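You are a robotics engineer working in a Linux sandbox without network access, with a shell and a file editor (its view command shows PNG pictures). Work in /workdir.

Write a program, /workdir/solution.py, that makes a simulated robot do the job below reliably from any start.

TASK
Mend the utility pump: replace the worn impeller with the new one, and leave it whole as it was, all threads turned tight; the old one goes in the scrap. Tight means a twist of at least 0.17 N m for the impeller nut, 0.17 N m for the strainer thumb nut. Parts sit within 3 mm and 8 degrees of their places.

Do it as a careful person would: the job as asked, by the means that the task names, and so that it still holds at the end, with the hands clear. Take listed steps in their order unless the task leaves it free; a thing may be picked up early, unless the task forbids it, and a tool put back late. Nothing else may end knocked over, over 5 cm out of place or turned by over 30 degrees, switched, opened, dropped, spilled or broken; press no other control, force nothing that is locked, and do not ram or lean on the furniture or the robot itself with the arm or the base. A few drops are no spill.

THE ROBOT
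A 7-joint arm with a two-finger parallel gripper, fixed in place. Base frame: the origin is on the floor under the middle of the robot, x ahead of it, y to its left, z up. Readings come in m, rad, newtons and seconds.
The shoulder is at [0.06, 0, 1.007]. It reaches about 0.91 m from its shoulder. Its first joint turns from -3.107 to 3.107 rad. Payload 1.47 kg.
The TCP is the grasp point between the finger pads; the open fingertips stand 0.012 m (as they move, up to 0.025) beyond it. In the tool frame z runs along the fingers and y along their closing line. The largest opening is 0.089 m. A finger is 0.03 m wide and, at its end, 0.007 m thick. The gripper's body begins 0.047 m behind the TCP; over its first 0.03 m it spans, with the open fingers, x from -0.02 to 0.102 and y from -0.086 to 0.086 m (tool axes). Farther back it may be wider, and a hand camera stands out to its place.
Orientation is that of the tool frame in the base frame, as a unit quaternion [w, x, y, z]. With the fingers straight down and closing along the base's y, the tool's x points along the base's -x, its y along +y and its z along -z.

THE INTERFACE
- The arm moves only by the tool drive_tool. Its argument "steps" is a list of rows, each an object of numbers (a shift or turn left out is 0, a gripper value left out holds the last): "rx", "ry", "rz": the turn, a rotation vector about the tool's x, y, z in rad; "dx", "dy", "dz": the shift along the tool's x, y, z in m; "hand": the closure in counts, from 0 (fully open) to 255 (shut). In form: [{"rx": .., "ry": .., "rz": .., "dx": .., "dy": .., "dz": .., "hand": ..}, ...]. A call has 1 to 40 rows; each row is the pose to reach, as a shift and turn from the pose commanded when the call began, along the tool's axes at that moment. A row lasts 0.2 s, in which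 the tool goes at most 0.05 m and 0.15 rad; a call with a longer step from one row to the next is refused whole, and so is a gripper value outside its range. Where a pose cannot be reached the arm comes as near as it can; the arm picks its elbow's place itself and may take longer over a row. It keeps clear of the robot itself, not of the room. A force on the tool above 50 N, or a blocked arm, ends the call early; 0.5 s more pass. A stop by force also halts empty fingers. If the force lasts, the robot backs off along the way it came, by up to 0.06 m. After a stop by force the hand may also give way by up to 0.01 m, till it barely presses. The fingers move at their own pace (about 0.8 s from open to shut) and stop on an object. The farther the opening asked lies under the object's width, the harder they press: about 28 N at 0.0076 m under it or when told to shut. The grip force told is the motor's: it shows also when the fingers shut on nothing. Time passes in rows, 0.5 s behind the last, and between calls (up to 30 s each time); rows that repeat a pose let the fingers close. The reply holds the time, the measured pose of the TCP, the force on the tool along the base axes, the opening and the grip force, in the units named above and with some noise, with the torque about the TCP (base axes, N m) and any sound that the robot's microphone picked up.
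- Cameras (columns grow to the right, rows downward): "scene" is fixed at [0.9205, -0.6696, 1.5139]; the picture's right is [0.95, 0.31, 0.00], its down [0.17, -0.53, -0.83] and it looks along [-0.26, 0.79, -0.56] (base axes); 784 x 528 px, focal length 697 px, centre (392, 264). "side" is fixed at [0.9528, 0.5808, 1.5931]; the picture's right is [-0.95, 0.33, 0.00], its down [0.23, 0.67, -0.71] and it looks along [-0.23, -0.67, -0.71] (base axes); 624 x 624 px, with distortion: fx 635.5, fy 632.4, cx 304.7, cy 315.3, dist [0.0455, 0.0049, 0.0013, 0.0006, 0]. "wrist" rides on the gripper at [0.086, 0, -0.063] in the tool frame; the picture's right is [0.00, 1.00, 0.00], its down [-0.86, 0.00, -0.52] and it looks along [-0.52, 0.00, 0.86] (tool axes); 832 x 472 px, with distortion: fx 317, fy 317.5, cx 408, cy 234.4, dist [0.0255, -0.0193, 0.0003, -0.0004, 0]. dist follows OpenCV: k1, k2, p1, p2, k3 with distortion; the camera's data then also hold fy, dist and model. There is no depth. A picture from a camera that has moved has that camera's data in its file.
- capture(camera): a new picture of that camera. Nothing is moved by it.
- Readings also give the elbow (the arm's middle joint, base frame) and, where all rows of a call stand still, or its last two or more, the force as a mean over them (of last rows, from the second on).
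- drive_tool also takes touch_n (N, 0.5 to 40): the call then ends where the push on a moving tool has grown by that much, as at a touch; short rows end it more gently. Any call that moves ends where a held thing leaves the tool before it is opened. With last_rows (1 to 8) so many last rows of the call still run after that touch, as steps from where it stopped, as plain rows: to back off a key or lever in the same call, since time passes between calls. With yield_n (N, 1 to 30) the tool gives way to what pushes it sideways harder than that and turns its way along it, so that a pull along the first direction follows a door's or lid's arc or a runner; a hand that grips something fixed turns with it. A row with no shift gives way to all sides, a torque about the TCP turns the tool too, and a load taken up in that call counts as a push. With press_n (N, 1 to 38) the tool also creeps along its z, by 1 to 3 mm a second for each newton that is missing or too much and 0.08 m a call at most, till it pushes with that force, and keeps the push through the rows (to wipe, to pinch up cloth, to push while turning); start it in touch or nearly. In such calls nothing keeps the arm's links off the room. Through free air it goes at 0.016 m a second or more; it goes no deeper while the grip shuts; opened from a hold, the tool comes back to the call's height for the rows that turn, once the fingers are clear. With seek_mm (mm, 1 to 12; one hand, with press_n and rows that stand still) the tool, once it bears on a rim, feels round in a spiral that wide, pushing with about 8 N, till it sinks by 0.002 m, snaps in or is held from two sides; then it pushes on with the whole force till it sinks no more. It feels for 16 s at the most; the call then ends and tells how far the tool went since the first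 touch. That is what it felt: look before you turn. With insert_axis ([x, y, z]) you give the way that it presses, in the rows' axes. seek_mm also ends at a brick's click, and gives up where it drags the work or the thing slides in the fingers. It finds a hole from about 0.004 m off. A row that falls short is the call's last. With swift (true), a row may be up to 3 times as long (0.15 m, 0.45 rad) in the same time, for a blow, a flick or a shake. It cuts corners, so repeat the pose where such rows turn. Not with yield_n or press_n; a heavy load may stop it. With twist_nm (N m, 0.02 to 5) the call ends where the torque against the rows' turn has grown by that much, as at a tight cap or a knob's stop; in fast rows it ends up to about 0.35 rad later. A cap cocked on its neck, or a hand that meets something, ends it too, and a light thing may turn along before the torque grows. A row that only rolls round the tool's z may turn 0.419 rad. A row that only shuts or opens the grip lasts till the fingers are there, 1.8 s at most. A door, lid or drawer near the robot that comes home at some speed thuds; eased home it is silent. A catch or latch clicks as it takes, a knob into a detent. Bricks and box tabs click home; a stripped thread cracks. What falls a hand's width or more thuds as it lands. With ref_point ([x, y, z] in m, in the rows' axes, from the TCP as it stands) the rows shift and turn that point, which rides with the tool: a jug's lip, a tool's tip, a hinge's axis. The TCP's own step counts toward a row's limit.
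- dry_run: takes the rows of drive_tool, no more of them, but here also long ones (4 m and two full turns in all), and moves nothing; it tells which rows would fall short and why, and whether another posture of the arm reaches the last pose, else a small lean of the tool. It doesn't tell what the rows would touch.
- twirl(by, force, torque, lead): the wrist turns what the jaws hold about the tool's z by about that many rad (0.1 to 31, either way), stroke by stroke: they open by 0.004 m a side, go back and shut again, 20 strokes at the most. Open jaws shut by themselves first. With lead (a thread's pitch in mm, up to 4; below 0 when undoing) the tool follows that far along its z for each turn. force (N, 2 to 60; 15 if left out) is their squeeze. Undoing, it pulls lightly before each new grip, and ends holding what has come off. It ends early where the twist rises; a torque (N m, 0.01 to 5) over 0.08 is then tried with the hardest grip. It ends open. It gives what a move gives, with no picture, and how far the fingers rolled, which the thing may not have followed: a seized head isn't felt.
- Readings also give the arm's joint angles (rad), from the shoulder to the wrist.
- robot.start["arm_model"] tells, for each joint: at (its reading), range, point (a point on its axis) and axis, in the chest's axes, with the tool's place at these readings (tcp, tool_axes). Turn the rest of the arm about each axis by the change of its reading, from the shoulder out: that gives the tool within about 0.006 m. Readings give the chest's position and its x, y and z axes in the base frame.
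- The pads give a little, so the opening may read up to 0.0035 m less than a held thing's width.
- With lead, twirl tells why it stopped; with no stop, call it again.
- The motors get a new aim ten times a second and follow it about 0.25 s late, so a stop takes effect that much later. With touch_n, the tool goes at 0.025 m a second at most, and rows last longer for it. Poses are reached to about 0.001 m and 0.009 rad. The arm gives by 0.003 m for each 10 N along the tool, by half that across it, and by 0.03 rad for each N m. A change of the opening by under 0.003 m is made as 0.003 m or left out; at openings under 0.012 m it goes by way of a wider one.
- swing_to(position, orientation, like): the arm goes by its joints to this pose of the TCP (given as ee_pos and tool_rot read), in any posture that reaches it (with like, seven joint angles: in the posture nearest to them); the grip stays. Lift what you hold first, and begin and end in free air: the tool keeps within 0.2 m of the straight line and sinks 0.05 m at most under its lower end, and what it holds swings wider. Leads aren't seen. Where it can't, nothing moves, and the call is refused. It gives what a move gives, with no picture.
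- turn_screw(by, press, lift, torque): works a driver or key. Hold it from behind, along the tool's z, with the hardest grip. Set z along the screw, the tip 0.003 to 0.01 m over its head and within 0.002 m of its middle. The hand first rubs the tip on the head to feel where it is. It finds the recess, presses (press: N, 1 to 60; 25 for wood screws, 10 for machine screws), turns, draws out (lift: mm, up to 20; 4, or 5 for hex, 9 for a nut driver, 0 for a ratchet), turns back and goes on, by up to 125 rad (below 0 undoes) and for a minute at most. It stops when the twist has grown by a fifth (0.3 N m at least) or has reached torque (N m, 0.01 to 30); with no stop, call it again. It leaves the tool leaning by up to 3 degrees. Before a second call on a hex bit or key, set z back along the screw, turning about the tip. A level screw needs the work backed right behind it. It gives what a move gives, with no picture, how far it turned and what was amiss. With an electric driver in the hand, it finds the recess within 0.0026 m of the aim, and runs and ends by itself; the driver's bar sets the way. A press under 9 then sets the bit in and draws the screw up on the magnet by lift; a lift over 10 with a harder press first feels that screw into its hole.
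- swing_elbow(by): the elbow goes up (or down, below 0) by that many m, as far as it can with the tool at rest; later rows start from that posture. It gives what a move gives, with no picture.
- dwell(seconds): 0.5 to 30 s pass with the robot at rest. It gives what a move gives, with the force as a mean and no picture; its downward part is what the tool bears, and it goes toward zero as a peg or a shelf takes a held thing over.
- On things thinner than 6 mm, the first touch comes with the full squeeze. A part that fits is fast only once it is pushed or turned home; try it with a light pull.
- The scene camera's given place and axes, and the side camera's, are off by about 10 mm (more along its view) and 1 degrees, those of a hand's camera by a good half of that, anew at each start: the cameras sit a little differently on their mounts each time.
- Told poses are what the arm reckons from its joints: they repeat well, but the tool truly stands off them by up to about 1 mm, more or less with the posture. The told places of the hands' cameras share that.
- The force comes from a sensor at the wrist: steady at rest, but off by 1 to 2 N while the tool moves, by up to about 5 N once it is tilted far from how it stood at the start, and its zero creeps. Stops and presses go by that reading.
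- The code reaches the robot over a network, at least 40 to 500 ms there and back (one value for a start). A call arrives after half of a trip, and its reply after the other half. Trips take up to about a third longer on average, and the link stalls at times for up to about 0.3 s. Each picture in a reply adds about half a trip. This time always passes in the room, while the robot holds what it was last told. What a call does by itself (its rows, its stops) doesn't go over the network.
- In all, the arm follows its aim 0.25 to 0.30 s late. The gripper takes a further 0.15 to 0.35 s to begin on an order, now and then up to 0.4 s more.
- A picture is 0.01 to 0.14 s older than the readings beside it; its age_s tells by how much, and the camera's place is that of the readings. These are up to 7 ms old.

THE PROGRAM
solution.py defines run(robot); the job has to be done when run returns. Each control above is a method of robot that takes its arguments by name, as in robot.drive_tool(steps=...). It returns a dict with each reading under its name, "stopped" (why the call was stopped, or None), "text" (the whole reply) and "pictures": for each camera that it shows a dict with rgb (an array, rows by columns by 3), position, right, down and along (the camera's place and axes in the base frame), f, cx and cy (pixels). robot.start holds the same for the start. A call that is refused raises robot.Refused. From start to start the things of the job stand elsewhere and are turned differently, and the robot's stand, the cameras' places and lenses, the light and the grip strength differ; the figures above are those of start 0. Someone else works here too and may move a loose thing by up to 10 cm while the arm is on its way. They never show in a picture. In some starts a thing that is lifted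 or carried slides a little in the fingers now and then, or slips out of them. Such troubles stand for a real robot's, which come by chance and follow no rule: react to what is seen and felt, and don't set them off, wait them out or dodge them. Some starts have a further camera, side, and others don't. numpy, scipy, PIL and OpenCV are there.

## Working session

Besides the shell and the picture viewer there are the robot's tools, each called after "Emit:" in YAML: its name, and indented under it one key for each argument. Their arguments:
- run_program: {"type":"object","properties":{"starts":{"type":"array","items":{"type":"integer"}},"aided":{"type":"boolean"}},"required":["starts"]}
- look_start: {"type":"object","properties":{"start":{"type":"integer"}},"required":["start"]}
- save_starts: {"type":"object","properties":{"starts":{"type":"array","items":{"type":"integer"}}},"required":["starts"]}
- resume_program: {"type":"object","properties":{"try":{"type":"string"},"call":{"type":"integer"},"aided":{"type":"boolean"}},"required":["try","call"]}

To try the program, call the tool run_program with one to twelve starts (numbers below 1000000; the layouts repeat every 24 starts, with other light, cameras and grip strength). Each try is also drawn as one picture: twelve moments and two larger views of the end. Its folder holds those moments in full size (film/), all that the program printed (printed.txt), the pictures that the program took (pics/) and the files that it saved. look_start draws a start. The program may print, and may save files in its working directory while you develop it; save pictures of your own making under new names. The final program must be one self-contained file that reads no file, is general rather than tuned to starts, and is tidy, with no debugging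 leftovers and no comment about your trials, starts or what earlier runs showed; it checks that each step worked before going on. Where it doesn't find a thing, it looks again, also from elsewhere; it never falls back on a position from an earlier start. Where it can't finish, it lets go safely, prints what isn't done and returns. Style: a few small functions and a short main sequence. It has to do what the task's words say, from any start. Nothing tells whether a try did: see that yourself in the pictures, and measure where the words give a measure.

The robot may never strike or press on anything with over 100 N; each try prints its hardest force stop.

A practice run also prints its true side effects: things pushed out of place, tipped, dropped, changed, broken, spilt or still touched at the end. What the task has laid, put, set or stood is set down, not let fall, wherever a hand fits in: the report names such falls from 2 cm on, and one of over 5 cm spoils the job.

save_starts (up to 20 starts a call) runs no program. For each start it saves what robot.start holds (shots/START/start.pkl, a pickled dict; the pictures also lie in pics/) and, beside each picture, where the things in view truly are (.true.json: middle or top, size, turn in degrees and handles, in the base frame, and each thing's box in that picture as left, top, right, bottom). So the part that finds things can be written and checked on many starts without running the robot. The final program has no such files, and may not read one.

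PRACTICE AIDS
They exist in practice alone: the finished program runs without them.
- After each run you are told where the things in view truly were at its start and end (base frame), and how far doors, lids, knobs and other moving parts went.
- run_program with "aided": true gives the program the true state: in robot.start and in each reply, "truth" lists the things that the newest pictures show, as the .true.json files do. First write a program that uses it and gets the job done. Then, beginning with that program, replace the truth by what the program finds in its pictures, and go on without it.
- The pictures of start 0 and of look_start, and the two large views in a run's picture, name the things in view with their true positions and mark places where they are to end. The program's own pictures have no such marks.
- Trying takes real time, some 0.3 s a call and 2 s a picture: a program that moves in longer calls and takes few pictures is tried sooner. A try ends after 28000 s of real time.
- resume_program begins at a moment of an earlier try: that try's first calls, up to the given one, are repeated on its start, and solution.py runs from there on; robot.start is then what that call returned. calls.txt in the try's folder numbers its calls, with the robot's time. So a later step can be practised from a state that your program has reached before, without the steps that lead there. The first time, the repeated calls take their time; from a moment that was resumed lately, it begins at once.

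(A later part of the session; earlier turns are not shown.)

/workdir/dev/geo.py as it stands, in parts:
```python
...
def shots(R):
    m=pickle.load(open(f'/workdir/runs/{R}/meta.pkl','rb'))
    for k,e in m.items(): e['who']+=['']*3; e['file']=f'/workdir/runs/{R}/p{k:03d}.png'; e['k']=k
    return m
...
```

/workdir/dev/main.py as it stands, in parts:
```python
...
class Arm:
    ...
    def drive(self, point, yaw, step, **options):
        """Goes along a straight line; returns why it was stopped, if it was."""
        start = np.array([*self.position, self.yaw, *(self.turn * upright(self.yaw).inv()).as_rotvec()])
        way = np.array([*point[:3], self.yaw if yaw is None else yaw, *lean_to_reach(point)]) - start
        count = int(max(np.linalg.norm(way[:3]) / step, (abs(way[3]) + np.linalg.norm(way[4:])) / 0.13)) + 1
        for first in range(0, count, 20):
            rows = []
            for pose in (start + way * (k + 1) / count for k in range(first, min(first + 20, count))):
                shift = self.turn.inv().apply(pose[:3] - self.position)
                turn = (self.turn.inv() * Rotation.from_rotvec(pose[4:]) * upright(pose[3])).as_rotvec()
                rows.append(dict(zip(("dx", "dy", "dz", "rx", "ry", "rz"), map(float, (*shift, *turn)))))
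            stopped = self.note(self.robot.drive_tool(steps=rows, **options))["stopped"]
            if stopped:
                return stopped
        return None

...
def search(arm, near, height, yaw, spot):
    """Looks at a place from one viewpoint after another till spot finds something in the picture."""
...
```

Emit:
run_program:
  starts: [24,27,29,34,45,28,30,37,31,38,39,41]
  aided: true

```text
start 24: the program ran to its end; ended at 1430 s after 289 calls; force stops 0; side effects: none; picture: runs/013_start24/film.png
truly, at the start (base frame, m): new impeller middle [0.567, 0.088, 0.753], turned 137.0 degrees; suction plate middle [0.629, 0.247, 0.881], turned -45.0 degrees; strainer foot middle [0.629, 0.247, 0.897], turned -45.0 degrees; strainer thumb nut middle [0.59, 0.287, 0.912], turned -45.0 degrees; strainer thumb nut middle [0.669, 0.208, 0.912], turned -45.0 degrees; scrap top [0.759, 0.129, 0.744], turned 149.0 degrees
truly, at the end (base frame, m): new impeller middle [0.629, 0.248, 0.867], turned -165.0 degrees; suction plate middle [0.63, 0.247, 0.881], turned -45.0 degrees; strainer foot middle [0.629, 0.247, 0.897], turned -45.0 degrees; strainer thumb nut middle [0.59, 0.287, 0.912], turned -98.0 degrees; strainer thumb nut middle [0.669, 0.208, 0.912], turned -87.0 degrees; worn impeller middle [0.759, 0.129, 0.757], turned 180.0 degrees; scrap top [0.759, 0.129, 0.744], turned 149.0 degrees; scrap tray middle [0.759, 0.129, 0.752], turned 149.0 degrees
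The pump is mended and the worn impeller is in the scrap tray.
31 find reach 0.015 none; 31 find reach 0.3
real 2116 s, cpu 18 s

start 27: the program ran to its end; ended at 816 s after 164 calls; force stops 0; side effects: none; picture: runs/013_start27/film.png
truly, at the start (base frame, m): new impeller middle [0.457, 0.277, 0.753], turned 26.0 degrees; suction plate middle [0.559, 0.389, 0.881], turned -45.0 degrees; strainer foot middle [0.559, 0.389, 0.897], turned -45.0 degrees; strainer thumb nut middle [0.519, 0.429, 0.912], turned -45.0 degrees; strainer thumb nut middle [0.598, 0.349, 0.912], turned -45.0 degrees; scrap top [0.624, 0.173, 0.744], turned -109.0 degrees
truly, at the end (base frame, m): new impeller middle [0.457, 0.277, 0.753], turned 26.0 degrees; suction plate middle [0.343, 0.351, 0.751], turned -45.0 degrees; strainer foot middle [0.382, 0.517, 0.763], turned -45.0 degrees; strainer thumb nut middle [0.382, 0.235, 0.747], turned -1.0 degrees; strainer thumb nut middle [0.43, 0.198, 0.747], turned -60.0 degrees; worn impeller middle [0.559, 0.389, 0.867], turned -45.0 degrees; scrap top [0.624, 0.173, 0.744], turned -109.0 degrees; pump leaflet middle [0.817, 0.414, 0.873], turned -50.0 degrees; scrap tray middle [0.624, 0.173, 0.752], turned -109.0 degrees
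Stopped, because row 1 steps farther than a row can; nothing moved. Not done: _g the impeller nut, _g the worn impeller, fit the new impeller, fit the impeller nut, fit the suction plate, fit the filter sleeve, fit the strainer foot, fit the right thumb nut, fit the left thumb nut.
31 find reach 0.015 none; 31 find reach 0.3; 111 left the tool: impeller nut ['set_down', 'park']; 115 find reach 0.015 none; 115 find reach 0.001 none; 118 find reach 0.015 none; 118 find reach 0.001 none; 121 find reach 0.015 none; 121 find reach 0.3; 125 find reach 0.015 none; 125 reach_for FALSE impeller nut; 129 find reach 0.015 none; 129 find reach 0.001 none; 132 find reach 0.015 none; 132 find reach 0.001 none; 135 find reach 0.015 none; 135 find reach 0.001 none; 137 find reach 0.015 none; 137 find reach 0.001 none; 139 find reach 0.015 none; 139 find reach 0.3; 140 short: impeller nut ['reach_for', 'handle']; 141 short: impeller nut ['reach_for', 'handle']; 143 short: impeller nut ['reach_for', 'handle']; 144 short: impeller nut ['reach_for', 'handle']; 145 find reach 0.015 none; 145 reach_for FALSE impeller nut; 147 short: impeller nut ['search', 'locate']; 148 short: impeller
real 1265 s, cpu 16 s

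start 29: the program ran to its end; ended at 1216 s after 292 calls; force stops 1, the hardest at 70 N; side effects: none; picture: runs/013_start29/film.png
truly, at the start (base frame, m): new impeller middle [0.566, 0.195, 0.753], turned -120.0 degrees; suction plate middle [0.594, 0.354, 0.881], turned -45.0 degrees; strainer foot middle [0.594, 0.354, 0.897], turned -45.0 degrees; strainer thumb nut middle [0.554, 0.393, 0.912], turned -45.0 degrees; strainer thumb nut middle [0.634, 0.314, 0.912], turned -45.0 degrees; scrap top [0.655, 0.054, 0.744], turned 80.0 degrees
truly, at the end (base frame, m): new impeller middle [0.594, 0.354, 0.867], turned -104.0 degrees; suction plate middle [0.594, 0.354, 0.881], turned -45.0 degrees; strainer foot middle [0.594, 0.355, 0.897], turned -45.0 degrees; strainer thumb nut middle [0.445, 0.198, 0.747], turned 0.0 degrees; strainer thumb nut middle [0.559, 0.233, 0.747], turned -61.0 degrees; worn impeller middle [0.656, 0.055, 0.757], turned -45.0 degrees; scrap top [0.655, 0.054, 0.744], turned 80.0 degrees; scrap tray middle [0.655, 0.054, 0.752], turned 80.0 degrees
Stopped, because the arm met something (stopped in row 1: the force on the tool passed its limit at 70 N (the readings are from after the stop); the commanded pose is now the measured one). Not done: fit the right thumb nut, fit the left thumb nut.
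31 find reach 0.015 none; 31 find reach 0.3; 197 seek suction plate; 199 insert FALSE suction plate; 280 left the tool: right thumb nut ['insert', 'fit']; 284 find reach 0.015 none; 284 find reach 0.3
real 1763 s, cpu 19 s

start 34: the program ran to its end; ended at 2856 s after 409 calls; force stops 0; side effects: none; picture: runs/013_start34/film.png
truly, at the start (base frame, m): new impeller middle [0.686, -0.029, 0.753], turned 79.0 degrees; suction plate middle [0.594, 0.283, 0.881], turned -45.0 degrees; strainer foot middle [0.594, 0.283, 0.897], turned -45.0 degrees; strainer thumb nut middle [0.554, 0.322, 0.912], turned -45.0 degrees; strainer thumb nut middle [0.634, 0.243, 0.912], turned -45.0 degrees; scrap top [0.799, 0.106, 0.744], turned -45.0 degrees
truly, at the end (base frame, m): new impeller middle [0.594, 0.284, 0.867], turned 75.0 degrees; suction plate middle [0.594, 0.283, 0.881], turned -46.0 degrees; strainer foot middle [0.595, 0.283, 0.897], turned -45.0 degrees; strainer thumb nut middle [0.294, 0.372, 0.747], turned -60.0 degrees; strainer thumb nut middle [0.633, 0.243, 0.912], turned -2.0 degrees; worn impeller middle [0.802, 0.107, 0.757], turned 165.0 degrees; scrap top [0.799, 0.106, 0.744], turned -45.0 degrees; pump leaflet middle [0.902, 0.34, 0.873], turned -30.0 degrees; scrap tray middle [0.799, 0.106, 0.752], turned -45.0 degrees
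Stopped, because the right thumb nut would not go where it belongs. Not done: fit the right thumb nut, fit the left thumb nut.
31 find reach 0.015 none; 31 find reach 0.3; 254 left the tool: right thumb nut ['rise', 'lift']; 259 find reach 0.015 none; 259 find reach 0.3; 278 tighten FALSE right thumb nut; 299 tighten FALSE right thumb nut; 320 tighten FALSE right thumb nut; 342 tighten FALSE right thumb nut; 364 tighten FALSE right thumb nut; 386 tighten FALSE right thumb nut; 407 tighten FALSE right thumb nut
real 4879 s, cpu 22 s

start 45: the program ran to its end; ended at 1533 s after 299 calls; force stops 0; side effects: none; picture: runs/013_start45/film.png
truly, at the start (base frame, m): new impeller middle [0.631, 0.008, 0.753], turned -85.0 degrees; suction plate middle [0.559, 0.247, 0.881], turned -45.0 degrees; strainer foot middle [0.559, 0.247, 0.897], turned -45.0 degrees; strainer thumb nut middle [0.519, 0.287, 0.912], turned -45.0 degrees; strainer thumb nut middle [0.598, 0.208, 0.912], turned -45.0 degrees; scrap top [0.764, 0.071, 0.744], turned -45.0 degrees
truly, at the end (base frame, m): new impeller middle [0.559, 0.247, 0.867], turned -104.0 degrees; suction plate middle [0.559, 0.249, 0.881], turned -45.0 degrees; strainer foot middle [0.559, 0.248, 0.897], turned -45.0 degrees; strainer thumb nut middle [0.519, 0.287, 0.912], turned -79.0 degrees; strainer thumb nut middle [0.598, 0.208, 0.912], turned -92.0 degrees; worn impeller middle [0.764, 0.07, 0.757], turned 165.0 degrees; scrap top [0.764, 0.071, 0.744], turned -45.0 degrees; pump leaflet middle [0.87, 0.292, 0.873], turned -32.0 degrees; scrap tray middle [0.764, 0.071, 0.752], turned -45.0 degrees
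The pump is mended and the worn impeller is in the scrap tray.
31 find reach 0.015 none; 31 find reach 0.3; 207 find reach 0.015 none; 207 reach_for FALSE filter sleeve; 211 find reach 0.015 none; 211 find reach 0.3
real 2234 s, cpu 19 s

start 28: the program ran to its end; ended at 867 s after 187 calls; force stops 0; side effects: su shaft nut on the floor; picture: runs/013_start28/film.png
truly, at the start (base frame, m): new impeller middle [0.551, 0.103, 0.753], turned -36.0 degrees; suction plate middle [0.559, 0.318, 0.881], turned -45.0 degrees; strainer foot middle [0.559, 0.318, 0.897], turned -45.0 degrees; strainer thumb nut middle [0.519, 0.358, 0.912], turned -45.0 degrees; strainer thumb nut middle [0.598, 0.279, 0.912], turned -45.0 degrees; scrap top [0.764, 0.141, 0.744], turned -45.0 degrees
truly, at the end (base frame, m): new impeller middle [0.559, 0.319, 0.867], turned -45.0 degrees; suction plate middle [0.638, -0.011, 0.751], turned -45.0 degrees; inlet filter sleeve middle [0.344, 0.309, 0.752], turned -45.0 degrees; strainer foot middle [0.376, 0.44, 0.763], turned -45.0 degrees; impeller nut middle [-0.01, 0.505, 0.01], turned -97.0 degrees; strainer thumb nut middle [0.259, 0.409, 0.747], turned -61.0 degrees; strainer thumb nut middle [0.277, 0.349, 0.747], turned -45.0 degrees; worn impeller middle [0.764, 0.143, 0.757], turned 165.0 degrees; scrap top [0.764, 0.141, 0.744], turned -45.0 degrees
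Stopped, because the impeller nut is not to be seen. Not done: fit the impeller nut, fit the suction plate, fit the filter sleeve, fit the strainer foot, fit the right thumb nut, fit the left thumb nut.
31 find reach 0.015 none; 31 find reach 0.3; 169 left the tool: impeller nut ['rise', 'lift']; 170 heard: impeller nut []; 174 find reach 0.015 none; 174 find reach 0.001 none; 176 find reach 0.015 none; 176 find reach 0.001 none; 179 find reach 0.015 none; 179 find reach 0.001 none; 181 find reach 0.015 none; 181 find reach 0.001 none; 183 find reach 0.015 none; 183 find reach 0.001 none; 186 find reach 0.015 none; 186 find reach 0.001 none
real 1312 s, cpu 16 s

start 30: the program ran to its end; ended at 1480 s after 289 calls; force stops 0; side effects: none; picture: runs/013_start30/film.png
truly, at the start (base frame, m): new impeller middle [0.293, -0.237, 0.753], turned 35.0 degrees; suction plate middle [0.47, -0.12, 0.881], turned -90.0 degrees; strainer foot middle [0.47, -0.12, 0.897], turned -90.0 degrees; strainer thumb nut middle [0.47, -0.064, 0.912], turned -90.0 degrees; strainer thumb nut middle [0.47, -0.176, 0.912], turned -90.0 degrees; scrap top [0.486, -0.277, 0.744], turned -1.0 degrees
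truly, at the end (base frame, m): new impeller middle [0.471, -0.12, 0.867], turned 14.0 degrees; suction plate middle [0.47, -0.119, 0.881], turned -90.0 degrees; strainer foot middle [0.471, -0.12, 0.897], turned -90.0 degrees; strainer thumb nut middle [0.47, -0.064, 0.912], turned -110.0 degrees; strainer thumb nut middle [0.47, -0.176, 0.912], turned -110.0 degrees; worn impeller middle [0.485, -0.276, 0.757], turned 135.0 degrees; scrap top [0.486, -0.277, 0.744], turned -1.0 degrees; scrap tray middle [0.486, -0.277, 0.752], turned -1.0 degrees
The pump is mended and the worn impeller is in the scrap tray.
31 find reach 0.015 none; 31 find reach 0.3; 254 seek right thumb nut
real 2203 s, cpu 18 s

start 37: the program ran to its end; ended at 1442 s after 287 calls; force stops 0; side effects: none; picture: runs/013_start37/film.png
truly, at the start (base frame, m): new impeller middle [0.29, -0.243, 0.753], turned 147.0 degrees; suction plate middle [0.47, -0.12, 0.881], turned -90.0 degrees; strainer foot middle [0.47, -0.12, 0.897], turned -90.0 degrees; strainer thumb nut middle [0.47, -0.064, 0.912], turned -90.0 degrees; strainer thumb nut middle [0.47, -0.176, 0.912], turned -90.0 degrees; scrap top [0.443, -0.328, 0.744], turned 18.0 degrees; scrap tray middle [0.443, -0.328, 0.752], turned 18.0 degrees; pump leaflet middle [0.725, -0.325, 0.873], turned -101.0 degrees
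truly, at the end (base frame, m): new impeller middle [0.471, -0.12, 0.867], turned 150.0 degrees; suction plate middle [0.471, -0.12, 0.881], turned -90.0 degrees; strainer foot middle [0.47, -0.121, 0.897], turned -90.0 degrees; strainer thumb nut middle [0.47, -0.064, 0.912], turned -109.0 degrees; strainer thumb nut middle [0.47, -0.176, 0.912], turned -114.0 degrees; worn impeller middle [0.443, -0.328, 0.757], turned -45.0 degrees; scrap top [0.443, -0.328, 0.744], turned 18.0 degrees; scrap tray middle [0.443, -0.328, 0.752], turned 18.0 degrees; pump leaflet middle [0.725, -0.325, 0.873], turned -101.0 degrees
The pump is mended and the worn impeller is in the scrap tray.
31 find reach 0.015 none; 31 find reach 0.3
real 2163 s, cpu 18 s

start 31: the program ran to its end; ended at 1456 s after 291 calls; force stops 0; side effects: none; picture: runs/013_start31/film.png
truly, at the start (base frame, m): new impeller middle [0.497, -0.198, 0.753], turned 154.0 degrees; suction plate middle [0.52, -0.07, 0.881], turned -90.0 degrees; strainer foot middle [0.52, -0.07, 0.897], turned -90.0 degrees; strainer thumb nut middle [0.52, -0.014, 0.912], turned -90.0 degrees; strainer thumb nut middle [0.52, -0.126, 0.912], turned -90.0 degrees; scrap top [0.54, -0.34, 0.744], turned -90.0 degrees
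truly, at the end (base frame, m): new impeller middle [0.521, -0.069, 0.867], turned -90.0 degrees; suction plate middle [0.521, -0.071, 0.881], turned -90.0 degrees; strainer foot middle [0.521, -0.07, 0.897], turned -90.0 degrees; strainer thumb nut middle [0.52, -0.014, 0.912], turned -108.0 degrees; strainer thumb nut middle [0.52, -0.126, 0.912], turned -116.0 degrees; worn impeller middle [0.541, -0.341, 0.757], turned 105.0 degrees; scrap top [0.54, -0.34, 0.744], turned -90.0 degrees; scrap tray middle [0.54, -0.34, 0.752], turned -90.0 degrees
The pump is mended and the worn impeller is in the scrap tray.
31 find reach 0.015 none; 31 find reach 0.3; 215 seek filter sleeve
real 2175 s, cpu 18 s

start 38: the program ran to its end; ended at 915 s after 211 calls; force stops 0; side effects: none; picture: runs/013_start38/film.png
truly, at the start (base frame, m): new impeller middle [0.695, 0.074, 0.753], turned -41.0 degrees; suction plate middle [0.488, 0.389, 0.881], turned -45.0 degrees; strainer foot middle [0.488, 0.389, 0.897], turned -45.0 degrees; strainer thumb nut middle [0.448, 0.429, 0.912], turned -45.0 degrees; strainer thumb nut middle [0.528, 0.349, 0.912], turned -45.0 degrees; scrap top [0.593, 0.243, 0.744], turned 40.0 degrees
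truly, at the end (base frame, m): 
Stopped, because the worn impeller is not to be seen. Not done: _g the worn impeller, fit the new impeller, fit the impeller nut, fit the suction plate, fit the filter sleeve, fit the strainer foot, fit the right thumb nut, fit the left thumb nut.
31 find reach 0.015 none; 31 find reach 0.3; 42 left the tool: left thumb nut ['set_down', 'park']; 55 left the tool: left thumb nut ['rise', 'lift']; 60 find reach 0.015 none; 60 find reach 0.3; 66 find reach 0.015 none; 66 reach_for FALSE left thumb nut; 76 find reach 0.015 none; 76 reach_for FALSE left thumb nut; 118 left the tool: strainer foot ['set_down', 'park']; 172 left the tool: impeller nut ['rise', 'lift']; 195 left the tool: worn impeller ['rise', 'lift']; 199 find reach 0.015 none; 199 find reach 0.001 none; 201 find reach 0.015 none; 201 find reach 0.001 none; 204 find reach 0.015 none; 204 find reach 0.001 none; 206 find reach 0.015 none; 206 find reach 0.001 none; 208 find reach 0.015 none; 208 find reach 0.001 none; 210 find reach 0.015 none; 210 find reach 0.001 none
real 1378 s, cpu 18 s

start 39: the program ran to its end; ended at 1452 s after 301 calls; force stops 0; side effects: none; picture: runs/013_start39/film.png
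truly, at the start (base frame, m): new impeller middle [0.528, 0.243, 0.753], turned -11.0 degrees; suction plate middle [0.488, 0.389, 0.881], turned -45.0 degrees; strainer foot middle [0.488, 0.389, 0.897], turned -45.0 degrees; strainer thumb nut middle [0.448, 0.429, 0.912], turned -45.0 degrees; strainer thumb nut middle [0.528, 0.349, 0.912], turned -45.0 degrees; scrap top [0.693, 0.212, 0.744], turned -45.0 degrees
truly, at the end (base frame, m): new impeller middle [0.488, 0.389, 0.867], turned 76.0 degrees; suction plate middle [0.489, 0.389, 0.881], turned -45.0 degrees; strainer foot middle [0.488, 0.388, 0.897], turned -45.0 degrees; strainer thumb nut middle [0.448, 0.429, 0.912], turned 58.0 degrees; strainer thumb nut middle [0.528, 0.349, 0.912], turned -67.0 degrees; worn impeller middle [0.692, 0.213, 0.757], turned 165.0 degrees; scrap top [0.693, 0.212, 0.744], turned -45.0 degrees; scrap tray middle [0.693, 0.212, 0.752], turned -45.0 degrees
The pump is mended and the worn impeller is in the scrap tray.
31 find reach 0.015 none; 31 find reach 0.3; 272 find reach 0.015 none; 272 reach_for FALSE left thumb nut; 276 find reach 0.015 none; 276 find reach 0.3
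real 2177 s, cpu 19 s

start 41: the program ran to its end; ended at 1848 s after 294 calls; force stops 0; side effects: none; picture: runs/013_start41/film.png
truly, at the start (base frame, m): new impeller middle [0.433, -0.364, 0.753], turned -98.0 degrees; suction plate middle [0.47, -0.22, 0.881], turned -90.0 degrees; strainer foot middle [0.47, -0.22, 0.897], turned -90.0 degrees; strainer thumb nut middle [0.47, -0.164, 0.912], turned -90.0 degrees; strainer thumb nut middle [0.47, -0.276, 0.912], turned -90.0 degrees; scrap top [0.49, -0.49, 0.744], turned -90.0 degrees
truly, at the end (base frame, m): new impeller middle [0.47, -0.22, 0.868], turned -35.0 degrees; suction plate middle [0.292, -0.35, 0.751], turned -90.0 degrees; inlet filter sleeve middle [0.388, 0.04, 0.752], turned -105.0 degrees; strainer foot middle [0.518, -0.004, 0.763], turned -90.0 degrees; impeller nut middle [0.439, -0.227, 0.867], turned 179.0 degrees; strainer thumb nut middle [0.618, -0.064, 0.747], turned -105.0 degrees; strainer thumb nut middle [0.622, 0.05, 0.747], turned -90.0 degrees; worn impeller middle [0.49, -0.49, 0.757], turned 120.0 degrees; scrap top [0.49, -0.49, 0.744], turned -90.0 degrees; scrap tray middle [0.49, -0.49, 0.752], turned -90.0 degrees
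Stopped, because the impeller nut would not go where it belongs. Not done: fit the impeller nut, fit the suction plate, fit the filter sleeve, fit the strainer foot, fit the right thumb nut, fit the left thumb nut.
31 find reach 0.015 none; 31 find reach 0.3; 110 left the tool: impeller nut ['set_down', 'park']; 114 find reach 0.015 none; 114 find reach 0.3; 185 seek impeller nut; 191 tighten FALSE impeller nut; 212 tighten FALSE impeller nut; 234 tighten FALSE impeller nut; 253 hold nothing: impeller nut ['fit', 'handle']; 253 tighten FALSE impeller nut; 257 find reach 0.015 none; 257 find reach 0.001 none; 269 find reach 0.015 none; 269 find reach 0.001 none; 275 find reach 0.015 none; 275 reach_for FALSE impeller nut; 278 find reach 0.015 none; 278 find reach 0.001 none; 284 find reach 0.015 none; 284 reach_for FALSE impeller nut; 287 find reach 0.015 none; 287 find reach 0.001 none; 293 find reach 0.015 none; 293 reach_for FALSE impeller nut
real 2666 s, cpu 17 s
```

```bash
cd /workdir && cat > dev/lg.sh <<'E'
#!/bin/bash
# lg.sh run from to [width]
awk -v a=$2 -v b=$3 '{n=($1=="#")?$2:$1} n>=a && n<=b' runs/$1/log.txt | grep -v ' capture ' | sed 's/joint angles: \[[^]]*\]//; s/tool_rot: \[[^]]*\]//; s/drive_tool/dt/; s/|  |/|/g; s/the force on the tool changed by as much as was asked/touch/; s/grip_//g; s/ee_pos: //; s/torque: \[[^]]*\] |//; s/drive<//; s/<handle//; s/; the commanded pose is now the measured one//; s/{.touch_n.: 3.5}//' | cut -c1-${4:-250}
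E
for r in runs/012* runs/013*; do grep -H "left the tool" $r/log.txt | sed 's/joint angles: \[[^]]*\]//; s/tool_rot: \[[^]]*\]//; s/torque: \[[^]]*\] |//; s/; the commanded pose is now the measured one//; s/log.txt//; s/drive_tool//; s/the held thing left the tool//' | cut -c1-260; done
```

```text
runs/012_start1/:70  [strainer foot] drive<move<set_down<park  :: t: 490.8 | ee_pos: [0.5689, -0.0055, 0.8524] |  | force: [0.0, -0.2, 0.2] |  grip_width: 0.0 | grip_force: 21.4 |  | heard: thud | stopped in row 4: 
runs/013_start27/:111  [impeller nut] drive<move<set_down<park<handle  :: t: 735.5 | ee_pos: [0.4179, 0.3844, 0.9674] |  | force: [0.2, -0.1, -0.7] |  grip_width: 0.0 | grip_force: 21.4 |  | heard: thud, thud | stopped in row 12: 
runs/013_start28/:169  [impeller nut] drive<move<rise<lift<handle  :: t: 838.9 | ee_pos: [0.2195, 0.3624, 0.9152] |  | force: [0.6, 0.3, 0.2] |  grip_width: 0.0 | grip_force: 22.7 |  | heard: thud | stopped in row 8: 
runs/013_start29/:280  [right thumb nut] drive<move<insert<fit<handle  :: t: 1194.3 | ee_pos: [0.5962, 0.2724, 0.9673] |  | force: [-0.4, 0.7, -0.4] |  grip_width: 0.0017 | grip_force: 0.0 |  | heard: thud | stopped in row 5: 
runs/013_start34/:254  [right thumb nut] drive<move<rise<lift<handle  :: t: 1085.6 | ee_pos: [0.3118, 0.3114, 0.8854] |  | force: [0.0, -0.6, -0.3] |  grip_width: 0.002 | grip_force: 0.1 |  | stopped in row 6: 
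runs/013_start38/:42  [left thumb nut] drive<move<set_down<park<handle  :: t: 245.9 | ee_pos: [0.3411, 0.2337, 0.9682] |  | force: [0.0, 0.6, 0.4] |  grip_width: 0.0 | grip_force: 22.8 |  | heard: thud | stopped in row 20: 
runs/013_start38/:55  [left thumb nut] drive<move<rise<lift<handle  :: t: 260.7 | ee_pos: [0.3491, 0.2481, 0.8437] |  | force: [-0.6, 0.2, -0.1] |  grip_width: 0.0016 | grip_force: 0.1 |  | stopped in row 5: 
runs/013_start38/:118  [strainer foot] drive<move<set_down<park<handle  :: t: 535.9 | ee_pos: [0.3088, 0.5135, 0.9997] |  | force: [-0.5, 0.0, -0.2] |  grip_width: 0.0 | grip_force: 20.1 |  | heard: thud | stopped in row 6: 
runs/013_start38/:172  [impeller nut] drive<move<rise<lift<handle  :: t: 811.0 | ee_pos: [0.4887, 0.3894, 0.9684] |  | force: [-0.2, 0.4, -0.4] |  grip_width: 0.0 | grip_force: 22.6 |  | stopped in row 3: 
runs/013_start38/:195  [worn impeller] drive<move<rise<lift<handle  :: t: 887.3 | ee_pos: [0.4892, 0.3892, 0.984] |  | force: [-0.1, 0.3, 0.1] |  grip_width: 0.0 | grip_force: 20.7 |  | stopped in row 5: 
runs/013_start41/:110  [impeller nut] drive<move<set_down<park<handle  :: t: 762.6 | ee_pos: [0.4057, -0.0537, 0.9661] |  | force: [-0.3, -1.0, 0.1] |  grip_width: 0.0 | grip_force: 22.8 |  | heard: thud | stopped in row 18: 
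```

```bash
cd /workdir/dev && cat > slips.py <<'E'
import sys,re
from tl import *
for R in sorted(glob.glob('/workdir/runs/%s*'%sys.argv[1])):
    R=R.split('/')[-1]; m=shots(R)
    for l in open(f'/workdir/runs/{R}/log.txt'):
        if 'left the tool' in l:
            n=int(l.split()[0]); part=l.split('[')[1].split(']')[0]; pos=np.array(eval(re.search(r'ee_pos: (\[[^]]*\])',l).group(1)))
            print(R,n,part,l.split()[len(part.split())+2],pos.round(3).tolist())
            for k in [k for k in sorted(m) if k>n][:3]:
                T=[t for t in m[k]['truth'] or [] if t['name'].split()[-1]==part.split()[-1] and (('thumb' in t['name'])==('thumb' in part))]
                print('     ',k,[(t['name'][:12],t['centre'],t.get('tilt'),t['yaw']) for t in T])
E
python slips.py 013
```

```text
013_start27 111 impeller nut drive<move<set_down<park<handle [0.418, 0.384, 0.967]
      115 [('impeller nut', [0.169, 0.022, 0.053], 0, 84.0)]
      118 []
      121 []
013_start28 169 impeller nut drive<move<rise<lift<handle [0.22, 0.362, 0.915]
      174 [('impeller nut', [-0.01, 0.505, 0.01], 90, -97.0)]
      176 [('impeller nut', [-0.01, 0.505, 0.01], 90, -97.0)]
      179 []
013_start29 280 right thumb nut drive<move<insert<fit<handle [0.596, 0.272, 0.967]
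      284 [('strainer thu', [0.445, 0.198, 0.747], 0, 0.0), ('strainer thu', [0.559, 0.233, 0.747], 0, -61.0)]
      288 [('strainer thu', [0.445, 0.198, 0.747], 0, 0.0), ('strainer thu', [0.559, 0.233, 0.747], 0, -61.0)]
013_start34 254 right thumb nut drive<move<rise<lift<handle [0.312, 0.311, 0.885]
      259 [('strainer thu', [0.294, 0.372, 0.747], 0, -60.0), ('strainer thu', [0.36, 0.282, 0.747], 180, 173.0)]
      263 [('strainer thu', [0.294, 0.372, 0.747], 0, -60.0), ('strainer thu', [0.36, 0.282, 0.747], 180, 173.0)]
      265 [('strainer thu', [0.294, 0.372, 0.747], 0, -60.0), ('strainer thu', [0.36, 0.282, 0.747], 180, 173.0)]
013_start38 42 left thumb nut drive<move<set_down<park<handle [0.341, 0.234, 0.968]
      46 [('strainer thu', [0.348, 0.248, 0.747], 0, -169.0), ('strainer thu', [0.528, 0.349, 0.912], 0, -45.0)]
      50 [('strainer thu', [0.348, 0.248, 0.747], 0, -169.0), ('strainer thu', [0.528, 0.349, 0.912], 0, -45.0)]
      52 [('strainer thu', [0.348, 0.248, 0.747], 0, -169.0), ('strainer thu', [0.528, 0.349, 0.912], 0, -45.0)]
013_start38 55 left thumb nut drive<move<rise<lift<handle [0.349, 0.248, 0.844]
      60 []
      64 []
      66 []
013_start38 118 strainer foot drive<move<set_down<park<handle [0.309, 0.514, 1.0]
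      122 []
      126 []
      128 []
013_start38 172 impeller nut drive<move<rise<lift<handle [0.489, 0.389, 0.968]
      177 []
      189 []
      199 []
013_start38 195 worn impeller drive<move<rise<lift<handle [0.489, 0.389, 0.984]
      199 []
      201 []
      204 []
013_start41 110 impeller nut drive<move<set_down<park<handle [0.406, -0.054, 0.966]
      114 [('impeller nut', [0.275, 0.027, 0.747], 180, -171.0)]
      118 [('impeller nut', [0.275, 0.027, 0.747], 180, -171.0)]
      120 [('impeller nut', [0.275, 0.027, 0.747], 180, -171.0)]
```

View /workdir/runs/013_start38/film.png

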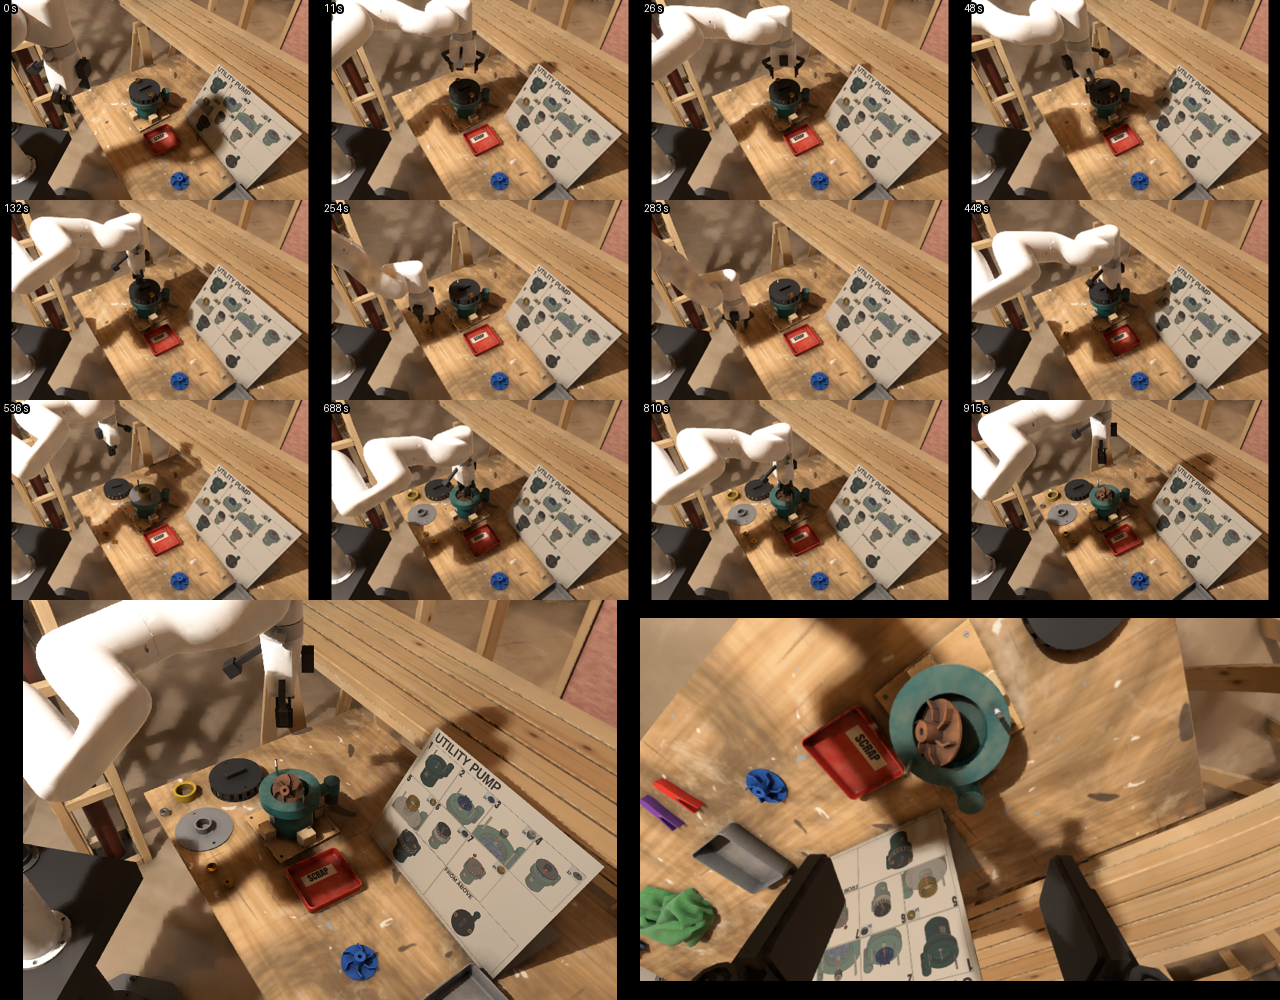

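```bash
cd /workdir && dev/lg.sh 013_start38 40 100 210; dev/lg.sh 013_start38 170 211 210
```

```text
40 twirl [left thumb nut] twirl<lift {'by': -31, 'lead': -1.0, 'force': 30} :: t: 240.2 | [0.4494, 0.4287, 0.9456] | force: [-0.4, 0.2, -0.4] |  width: 0.022 | force: 27.8 | fingers rolled: -9.425 | strokes: 4 
41 dt [left thumb nut] move<rise<lift  :: t: 241.3 | [0.4498, 0.4285, 0.9691] | force: [-0.2, 0.3, -0.2] |  width: 0.022 | force: 28.1 | 
42 dt [left thumb nut] move<set_down<park  :: t: 245.9 | [0.3411, 0.2337, 0.9682] | force: [0.0, 0.6, 0.4] |  width: 0.0 | force: 22.8 | heard: thud | stopped in row 20: the held thing left the tool
43 dt [left thumb nut] set_fingers  :: t: 247.3 | [0.3411, 0.2334, 0.9681] | force: [-0.4, 0.4, 0.2] |  width: 0.0388 | force: 0.0 | 
44 dt [left thumb nut] set_fingers  :: t: 249.0 | [0.3411, 0.2334, 0.9681] | force: [-0.4, 0.4, 0.2] |  width: 0.0876 | force: 0.1 | 
45 dt [left thumb nut] move<search<locate  :: t: 249.9 | [0.341, 0.233, 0.9711] | force: [-0.8, 0.6, -0.2] |  width: 0.0876 | force: 0.1 | 
# 46 find reach 0.015 at [350.1, 248.1, 741.2, 5.7] moved 17.0 agr 0.83 true-est [-2.1, -0.1, -1.2]
47 dt [left thumb nut] move<reach_for  :: t: 250.9 | [0.3503, 0.2492, 0.9712] | force: [-0.6, 0.2, -0.3] |  width: 0.0876 | force: 0.0 | 
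48 dt [left thumb nut] set_fingers<reach_for  :: t: 252.8 | [0.3503, 0.2491, 0.9712] | force: [-0.6, 0.3, -0.2] |  width: 0.0396 | force: 0.0 | 
49 dt [left thumb nut] move<reach_for  :: t: 254.3 | [0.3504, 0.248, 0.8385] | force: [0.1, -0.4, 0.4] |  width: 0.0396 | force: 0.0 | 
# 50 find reach 0.015 at [349.5, 248.7, 741.2, 5.7] moved 0.9 agr 0.70 true-est [-1.5, -0.7, -1.2]
51 dt [left thumb nut] move<reach_for  :: t: 255.6 | [0.3488, 0.2486, 0.793] | force: [-0.4, -0.1, 0.5] |  width: 0.0396 | force: 0.2 | 
# 52 find reach 0.015 at [349.1, 248.6, 741.2, 5.7] moved 0.4 agr 0.70 true-est [-1.1, -0.6, -1.2]
53 dt [left thumb nut] feel<reach_for  :: t: 257.4 | [0.3497, 0.2486, 0.7679] | force: [0.0, 0.3, 0.2] |  width: 0.0396 | force: 0.1 | 
54 dt [left thumb nut] set_fingers<lift  :: t: 259.3 | [0.3497, 0.2487, 0.7679] | force: [-0.2, 0.3, 0.2] |  width: 0.0232 | force: 27.7 | 
55 dt [left thumb nut] move<rise<lift  :: t: 260.7 | [0.3491, 0.2481, 0.8437] | force: [-0.6, 0.2, -0.1] |  width: 0.0016 | force: 0.1 | stopped in row 5: the held thing left the tool
56 dt [left thumb nut] set_fingers  :: t: 262.1 | [0.3492, 0.2481, 0.8436] | force: [-0.7, 0.2, 0.0] |  width: 0.0396 | force: 0.0 | 
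57 dt [left thumb nut] move<rise  :: t: 264.2 | [0.3494, 0.2476, 0.9713] | force: [-0.5, 0.2, 0.2] |  width: 0.0396 | force: 0.1 | 
58 dt [left thumb nut] set_fingers  :: t: 265.7 | [0.3493, 0.2476, 0.9713] | force: [-0.6, 0.2, 0.1] |  width: 0.0876 | force: 0.1 | 
59 dt [left thumb nut] move<search<locate  :: t: 266.5 | [0.3491, 0.2487, 0.9714] | force: [-0.5, 0.0, 0.2] |  width: 0.0876 | force: 0.0 | 
# 60 find reach 0.015 none
# 60 find reach 0.3 at [317.4, 246.4, 741.2, 11.3] moved 31.8 agr 0.77 true-est None
61 dt [left thumb nut] move<reach_for  :: t: 268.2 | [0.3171, 0.2458, 0.9703] | force: [-0.8, 0.4, 0.0] |  width: 0.0876 | force: 0.1 | 
62 dt [left thumb nut] set_fingers<reach_for  :: t: 269.9 | [0.3174, 0.246, 0.9707] | force: [-0.4, -0.1, 0.4] |  width: 0.0392 | force: 0.0 | 
63 dt [left thumb nut] move<reach_for  :: t: 271.4 | [0.318, 0.2465, 0.8376] | force: [-0.5, 0.4, 0.3] |  width: 0.0392 | force: 0.0 | 
# 64 find reach 0.015 at [315.6, 248.1, 741.2, 11.3] moved 2.5 agr 0.55 true-est None
65 dt [left thumb nut] move<reach_for  :: t: 272.7 | [0.3146, 0.2484, 0.7932] | force: [-0.3, 0.3, 0.2] |  width: 0.0392 | force: 0.0 | 
# 66 find reach 0.015 none
# 66 reach_for FALSE left thumb nut
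67 dt [left thumb nut] move<rise  :: t: 275.4 | [0.3151, 0.2477, 0.9722] | force: [-0.3, 0.1, 0.0] |  width: 0.0392 | force: 0.1 | 
68 dt [left thumb nut] set_fingers  :: t: 277.0 | [0.3151, 0.2476, 0.9724] | force: [-0.5, 0.4, -0.1] |  width: 0.0872 | force: 0.1 | 
69 dt [left thumb nut] move<search<locate  :: t: 277.9 | [0.3162, 0.2478, 0.9701] | force: [-0.7, 0.3, 0.0] |  width: 0.0872 | force: 0.1 | 
# 70 find reach 0.015 at [316.9, 246.3, 741.2, 11.3] moved 2.2 agr 0.76 true-est None
71 dt [left thumb nut] move<reach_for  :: t: 278.9 | [0.3166, 0.247, 0.9716] | force: [-0.3, 0.1, 0.1] |  width: 0.0872 | force: 0.0 | 
72 dt [left thumb nut] set_fingers<reach_for  :: t: 280.4 | [0.3165, 0.2469, 0.9716] | force: [-0.5, 0.1, 0.2] |  width: 0.0392 | force: 0.0 | 
73 dt [left thumb nut] move<reach_for  :: t: 281.9 | [0.3175, 0.2455, 0.8374] | force: [-0.1, -0.1, 0.2] |  width: 0.0392 | force: 0.0 | 
# 74 find reach 0.015 at [315.4, 247.9, 741.2, 11.3] moved 2.2 agr 0.55 true-est None
75 dt [left thumb nut] move<reach_for  :: t: 283.1 | [0.3155, 0.2483, 0.7944] | force: [-0.6, 0.3, 0.4] |  width: 0.0392 | force: 0.1 | 
# 76 find reach 0.015 none
# 76 reach_for FALSE left thumb nut
77 dt [left thumb nut] move<rise  :: t: 285.8 | [0.3142, 0.2478, 0.971] | force: [-0.4, -0.1, 0.2] |  width: 0.0392 | force: 0.1 | 
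78 dt [left thumb nut] set_fingers  :: t: 287.7 | [0.3145, 0.2477, 0.9711] | force: [-0.4, 0.0, 0.0] |  width: 0.0876 | force: 0.0 | 
79 dt [left thumb nut] move<search<locate  :: t: 288.6 | [0.3158, 0.2481, 0.9708] | force: [-0.5, 0.1, -0.2] |  width: 0.0876 | force: 0.0 | 
# 80 find reach 0.015 at [317.0, 246.4, 741.2, 11.3] moved 2.2 agr 0.74 true-est None
81 dt [left thumb nut] move<reach_for  :: t: 289.6 | [0.3173, 0.246, 0.9709] | force: [-0.3, 0.0, -0.1] |  width: 0.0876 | force: 0.1 | 
82 dt [left thumb nut] set_fingers<reach_for  :: t: 291.3 | [0.3174, 0.2461, 0.9709] | force: [-0.2, -0.1, -0.1] |  width: 0.0392 | force: 0.0 | 
83 dt [left thumb nut] move<reach_for  :: t: 292.8 | [0.3167, 0.2463, 0.8388] | force: [-0.3, 0.0, -0.4] |  width: 0.0392 | force: 0.0 | 
# 84 find reach 0.015 at [315.8, 248.0, 741.2, 11.3] moved 2.0 agr 0.54 true-est None
85 dt [left thumb nut] move<reach_for  :: t: 294.0 | [0.3155, 0.2479, 0.7931] | force: [-0.4, -0.1, -0.1] |  width: 0.0392 | force: 0.0 | 
# 86 find reach 0.015 at [315.1, 248.3, 741.2, 11.3] moved 0.8 agr 0.41 true-est None
87 dt [left thumb nut] feel<reach_for  :: t: 295.9 | [0.3157, 0.2484, 0.7683] | force: [-0.4, 0.0, 0.3] |  width: 0.0392 | force: 0.1 | 
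88 dt [left thumb nut] set_fingers<lift  :: t: 297.2 | [0.3157, 0.2485, 0.7683] | force: [-0.4, 0.0, 0.3] |  width: 0.0236 | force: 27.7 | 
89 dt [left thumb nut] move<rise<lift  :: t: 299.9 | [0.3145, 0.2475, 0.9684] | force: [-0.1, 0.4, 0.1] |  width: 0.0236 | force: 27.4 | 
90 dt [left thumb nut] move<set_down<park  :: t: 301.1 | [0.3417, 0.2335, 0.968] | force: [-0.2, 0.2, -0.1] |  width: 0.0236 | force: 27.6 | 
91 dt [left thumb nut] move<set_down<park  :: t: 302.6 | [0.3415, 0.2334, 0.8226] | force: [0.1, 0.3, -0.5] |  width: 0.0236 | force: 28.1 | 
92 dt [left thumb nut] feel<set_down<park  :: t: 305.8 | [0.3409, 0.2334, 0.7682] | force: [0.0, 0.1, -0.3] |  width: 0.0224 | force: 27.8 | stopped in row 2: touch
93 dt [left thumb nut] set_fingers<set_down<park  :: t: 307.1 | [0.3411, 0.2337, 0.7683] | force: [-0.2, 0.4, 0.2] |  width: 0.0396 | force: 0.0 | 
94 dt [left thumb nut] move<rise<set_down<park  :: t: 308.5 | [0.3415, 0.2326, 0.8386] | force: [-0.5, -0.1, -0.1] |  width: 0.0396 | force: 0.1 | 
# 95 find reach 0.015 at [341.7, 233.3, 741.2, 1.4] moved 0.8 agr 0.61 true-est None
96 dt [left thumb nut] move<rise<set_down<park  :: t: 310.8 | [0.3405, 0.2324, 0.9712] | force: [-0.5, -0.2, -0.1] |  width: 0.0396 | force: 0.1 | 
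97 dt [right thumb nut] move<reach_for  :: t: 313.0 | [0.5301, 0.3493, 0.9693] | force: [-0.4, -0.1, 0.1] |  width: 0.0396 | force: 0.1 | 
98 dt [right thumb nut] move<reach_for  :: t: 313.9 | [0.5287, 0.3491, 0.9592] | force: [-0.1, 0.2, 0.0] |  width: 0.0396 | force: 0.1 | 
99 dt [right thumb nut] feel<reach_for  :: t: 315.6 | [0.5294, 0.35, 0.9334] | force: [0.0, 0.0, 0.3] |  width: 0.0396 | force: 0.0 | 
100 twirl [right thumb nut] twirl<lift {'by': -31, 'lead': -1.0, 'force': 30} :: t: 384.3 | [0.5286, 0.3496, 0.9363] | force: [0.0, 0.1, -0.4] |  width: 0.0344 | force: 0.1 | fingers rolled: -15.708 | strokes: 
170 twirl [impeller nut] twirl<lift {'by': -31, 'lead': -1.0, 'force': 30} :: t: 750.6 | [0.4892, 0.3892, 0.9126] | force: [0.1, 0.0, -0.1] |  width: 0.0316 | force: 0.1 | fingers rolled: -12.392 | strokes: 5
171 twirl [impeller nut] twirl<lift {'by': -31, 'lead': -1.0, 'force': 30} :: t: 809.8 | [0.4891, 0.3894, 0.9196] | force: [-0.3, 0.1, -0.9] |  width: 0.0204 | force: 28.0 | fingers rolled: -12.566 | strokes: 5
172 dt [impeller nut] move<rise<lift  :: t: 811.0 | [0.4887, 0.3894, 0.9684] | force: [-0.2, 0.4, -0.4] |  width: 0.0 | force: 22.6 | stopped in row 3: the held thing left the tool
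173 dt [impeller nut] set_fingers  :: t: 812.7 | [0.4887, 0.3895, 0.9683] | force: [-0.1, 0.3, -0.5] |  width: 0.038 | force: 0.0 | 
174 dt [impeller nut] set_fingers  :: t: 814.6 | [0.4886, 0.3895, 0.9683] | force: [-0.1, 0.2, -0.5] |  width: 0.088 | force: 0.0 | 
175 dt [impeller nut] move<search<locate  :: t: 819.2 | [0.489, 0.3887, 1.0188] | force: [-0.2, 0.0, -0.7] |  width: 0.088 | force: 0.1 | 
176 dt [impeller nut] move<search<locate  :: t: 820.9 | [0.4897, 0.3897, 1.031] | force: [-0.1, 0.0, -0.6] |  width: 0.088 | force: 0.1 | 
# 177 find reach 0.015 at [487.4, 387.6, 881.2, -782.7] moved 2.6 agr 0.64 true-est None
178 dt [impeller nut] move<reach_for  :: t: 822.2 | [0.4874, 0.387, 0.9718] | force: [-0.2, 0.0, -0.6] |  width: 0.088 | force: 0.0 | 
179 dt [impeller nut] set_fingers<reach_for  :: t: 824.0 | [0.4872, 0.387, 0.9709] | force: [-0.3, -0.2, -0.3] |  width: 0.0376 | force: 0.0 | 
180 dt [impeller nut] move<reach_for  :: t: 825.0 | [0.4879, 0.3879, 0.9332] | force: [0.2, 0.1, -0.4] |  width: 0.0376 | force: 0.0 | 
181 dt [impeller nut] feel<reach_for  :: t: 826.7 | [0.4868, 0.3877, 0.9081] | force: [-0.4, 0.5, -0.3] |  width: 0.0376 | force: 0.1 | 
182 twirl [impeller nut] twirl<lift {'by': -31, 'lead': -1.0, 'force': 30} :: t: 864.7 | [0.4885, 0.3893, 0.9135] | force: [-0.1, -0.3, -1.1] |  width: 0.0204 | force: 28.0 | fingers rolled: -4.555 | strokes: 5
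183 dt [impeller nut] move<rise<lift  :: t: 866.0 | [0.4887, 0.3894, 0.9683] | force: [-0.1, 0.1, -0.9] |  width: 0.0204 | force: 28.3 | 
184 dt [impeller nut] move<set_down<park  :: t: 869.3 | [0.168, 0.3703, 0.968] | force: [-0.1, 0.0, -1.0] |  width: 0.0204 | force: 28.0 | 
185 dt [impeller nut] move<set_down<park  :: t: 870.9 | [0.1679, 0.371, 0.8229] | force: [-0.3, -0.1, -0.8] |  width: 0.0204 | force: 27.9 | 
186 dt [impeller nut] feel<set_down<park  :: t: 874.2 | [0.167, 0.3707, 0.7659] | force: [-0.7, 0.2, 0.2] |  width: 0.0204 | force: 28.2 | stopped in row 2: touch
187 dt [impeller nut] set_fingers<set_down<park  :: t: 875.5 | [0.1671, 0.3706, 0.7659] | force: [-0.4, 0.1, -0.6] |  width: 0.0372 | force: 0.1 | 
188 dt [impeller nut] move<rise<set_down<park  :: t: 877.0 | [0.1671, 0.3707, 0.838] | force: [0.2, -0.3, -0.4] |  width: 0.0372 | force: 0.0 | 
# 189 find reach 0.015 at [167.0, 370.6, 741.2, -1048.8] moved 0.1 agr 0.91 true-est None
190 dt [impeller nut] move<rise<set_down<park  :: t: 879.2 | [0.167, 0.3706, 0.9714] | force: [-0.2, 0.0, -0.3] |  width: 0.0372 | force: 0.0 | 
191 dt [worn impeller] move<reach_for  :: t: 881.7 | [0.4907, 0.3898, 0.9696] | force: [-0.1, 0.3, 0.1] |  width: 0.0372 | force: 0.0 | 
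192 dt [worn impeller] move<reach_for  :: t: 882.8 | [0.4885, 0.3889, 0.9214] | force: [0.3, -0.1, -0.5] |  width: 0.0372 | force: 0.1 | 
193 dt [worn impeller] feel<reach_for  :: t: 884.4 | [0.4891, 0.3897, 0.8964] | force: [0.0, 0.3, -0.8] |  width: 0.0372 | force: 0.1 | 
194 dt [worn impeller] set_fingers<lift  :: t: 885.7 | [0.4892, 0.3897, 0.8966] | force: [0.1, 0.3, -0.5] |  width: 0.0204 | force: 28.2 | 
195 dt [worn impeller] move<rise<lift  :: t: 887.3 | [0.4892, 0.3892, 0.984] | force: [-0.1, 0.3, 0.1] |  width: 0.0 | force: 20.7 | stopped in row 5: the held thing left the tool
196 dt [worn impeller] set_fingers  :: t: 888.7 | [0.4892, 0.3892, 0.9842] | force: [0.1, 0.1, -0.5] |  width: 0.038 | force: 0.1 | 
197 dt [worn impeller] set_fingers  :: t: 890.4 | [0.4892, 0.3892, 0.9842] | force: [0.2, 0.2, -0.5] |  width: 0.088 | force: 0.1 | 
198 dt [worn impeller] move<search<locate  :: t: 891.4 | [0.4897, 0.3895, 1.0309] | force: [0.0, -0.1, -0.8] |  width: 0.088 | force: 0.0 | 
# 199 find reach 0.015 none
# 199 find reach 0.3 none
# 199 find reach 0.001 none
# 199 find reach 0.065 none
200 dt [worn impeller] move<search<locate  :: t: 895.1 | [0.4887, 0.3889, 1.1111] | force: [0.0, -0.1, -0.4] |  width: 0.088 | force: 0.1 | 
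# 201 find reach 0.015 none
# 201 find reach 0.3 none
# 201 find reach 0.001 none
# 201 find reach 0.065 none
202 dt [worn impeller] move<search<locate  :: t: 900.7 | [0.4904, 0.3891, 1.112] | force: [0.1, -0.3, 0.0] |  width: 0.088 | force: 0.0 | 
203 dt [worn impeller] move<search<locate  :: t: 901.5 | [0.4887, 0.3896, 1.1103] | force: [0.0, 0.2, -0.6] |  width: 0.088 | force: 0.1 | 
# 204 find reach 0.015 none
# 204 find reach 0.3 none
# 204 find reach 0.001 none
# 204 find reach 0.065 none
205 dt [worn impeller] move<search<locate  :: t: 905.1 | [0.5764, 0.2929, 1.112] | force: [0.0, 0.2, -0.4] |  width: 0.088 | force: 0.1 | 
# 206 find reach 0.015 none
# 206 find reach 0.3 none
# 206 find reach 0.001 none
# 206 find reach 0.065 none
207 dt [worn impeller] move<search<locate  :: t: 908.0 | [0.4023, 0.485, 1.1106] | force: [0.2, -0.1, -0.6] |  width: 0.088 | force: 0.1 | 
# 208 find reach 0.015 none
# 208 find reach 0.3 none
# 208 find reach 0.001 none
# 208 find reach 0.065 none
209 dt [worn impeller] move<search<locate  :: t: 913.5 | [0.4897, 0.3895, 1.0702] | force: [0.2, -0.4, -0.4] |  width: 0.088 | force: 0.1 | 
# 210 find reach 0.015 none
# 210 find reach 0.3 none
# 210 find reach 0.001 none
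# 210 find reach 0.065 none
211 dt [] move<rise<withdraw  :: t: 915.4 | [0.4898, 0.3892, 1.0907] | force: [-0.1, 0.0, -0.4] |  width: 0.088 | force: 0.1 | 
```

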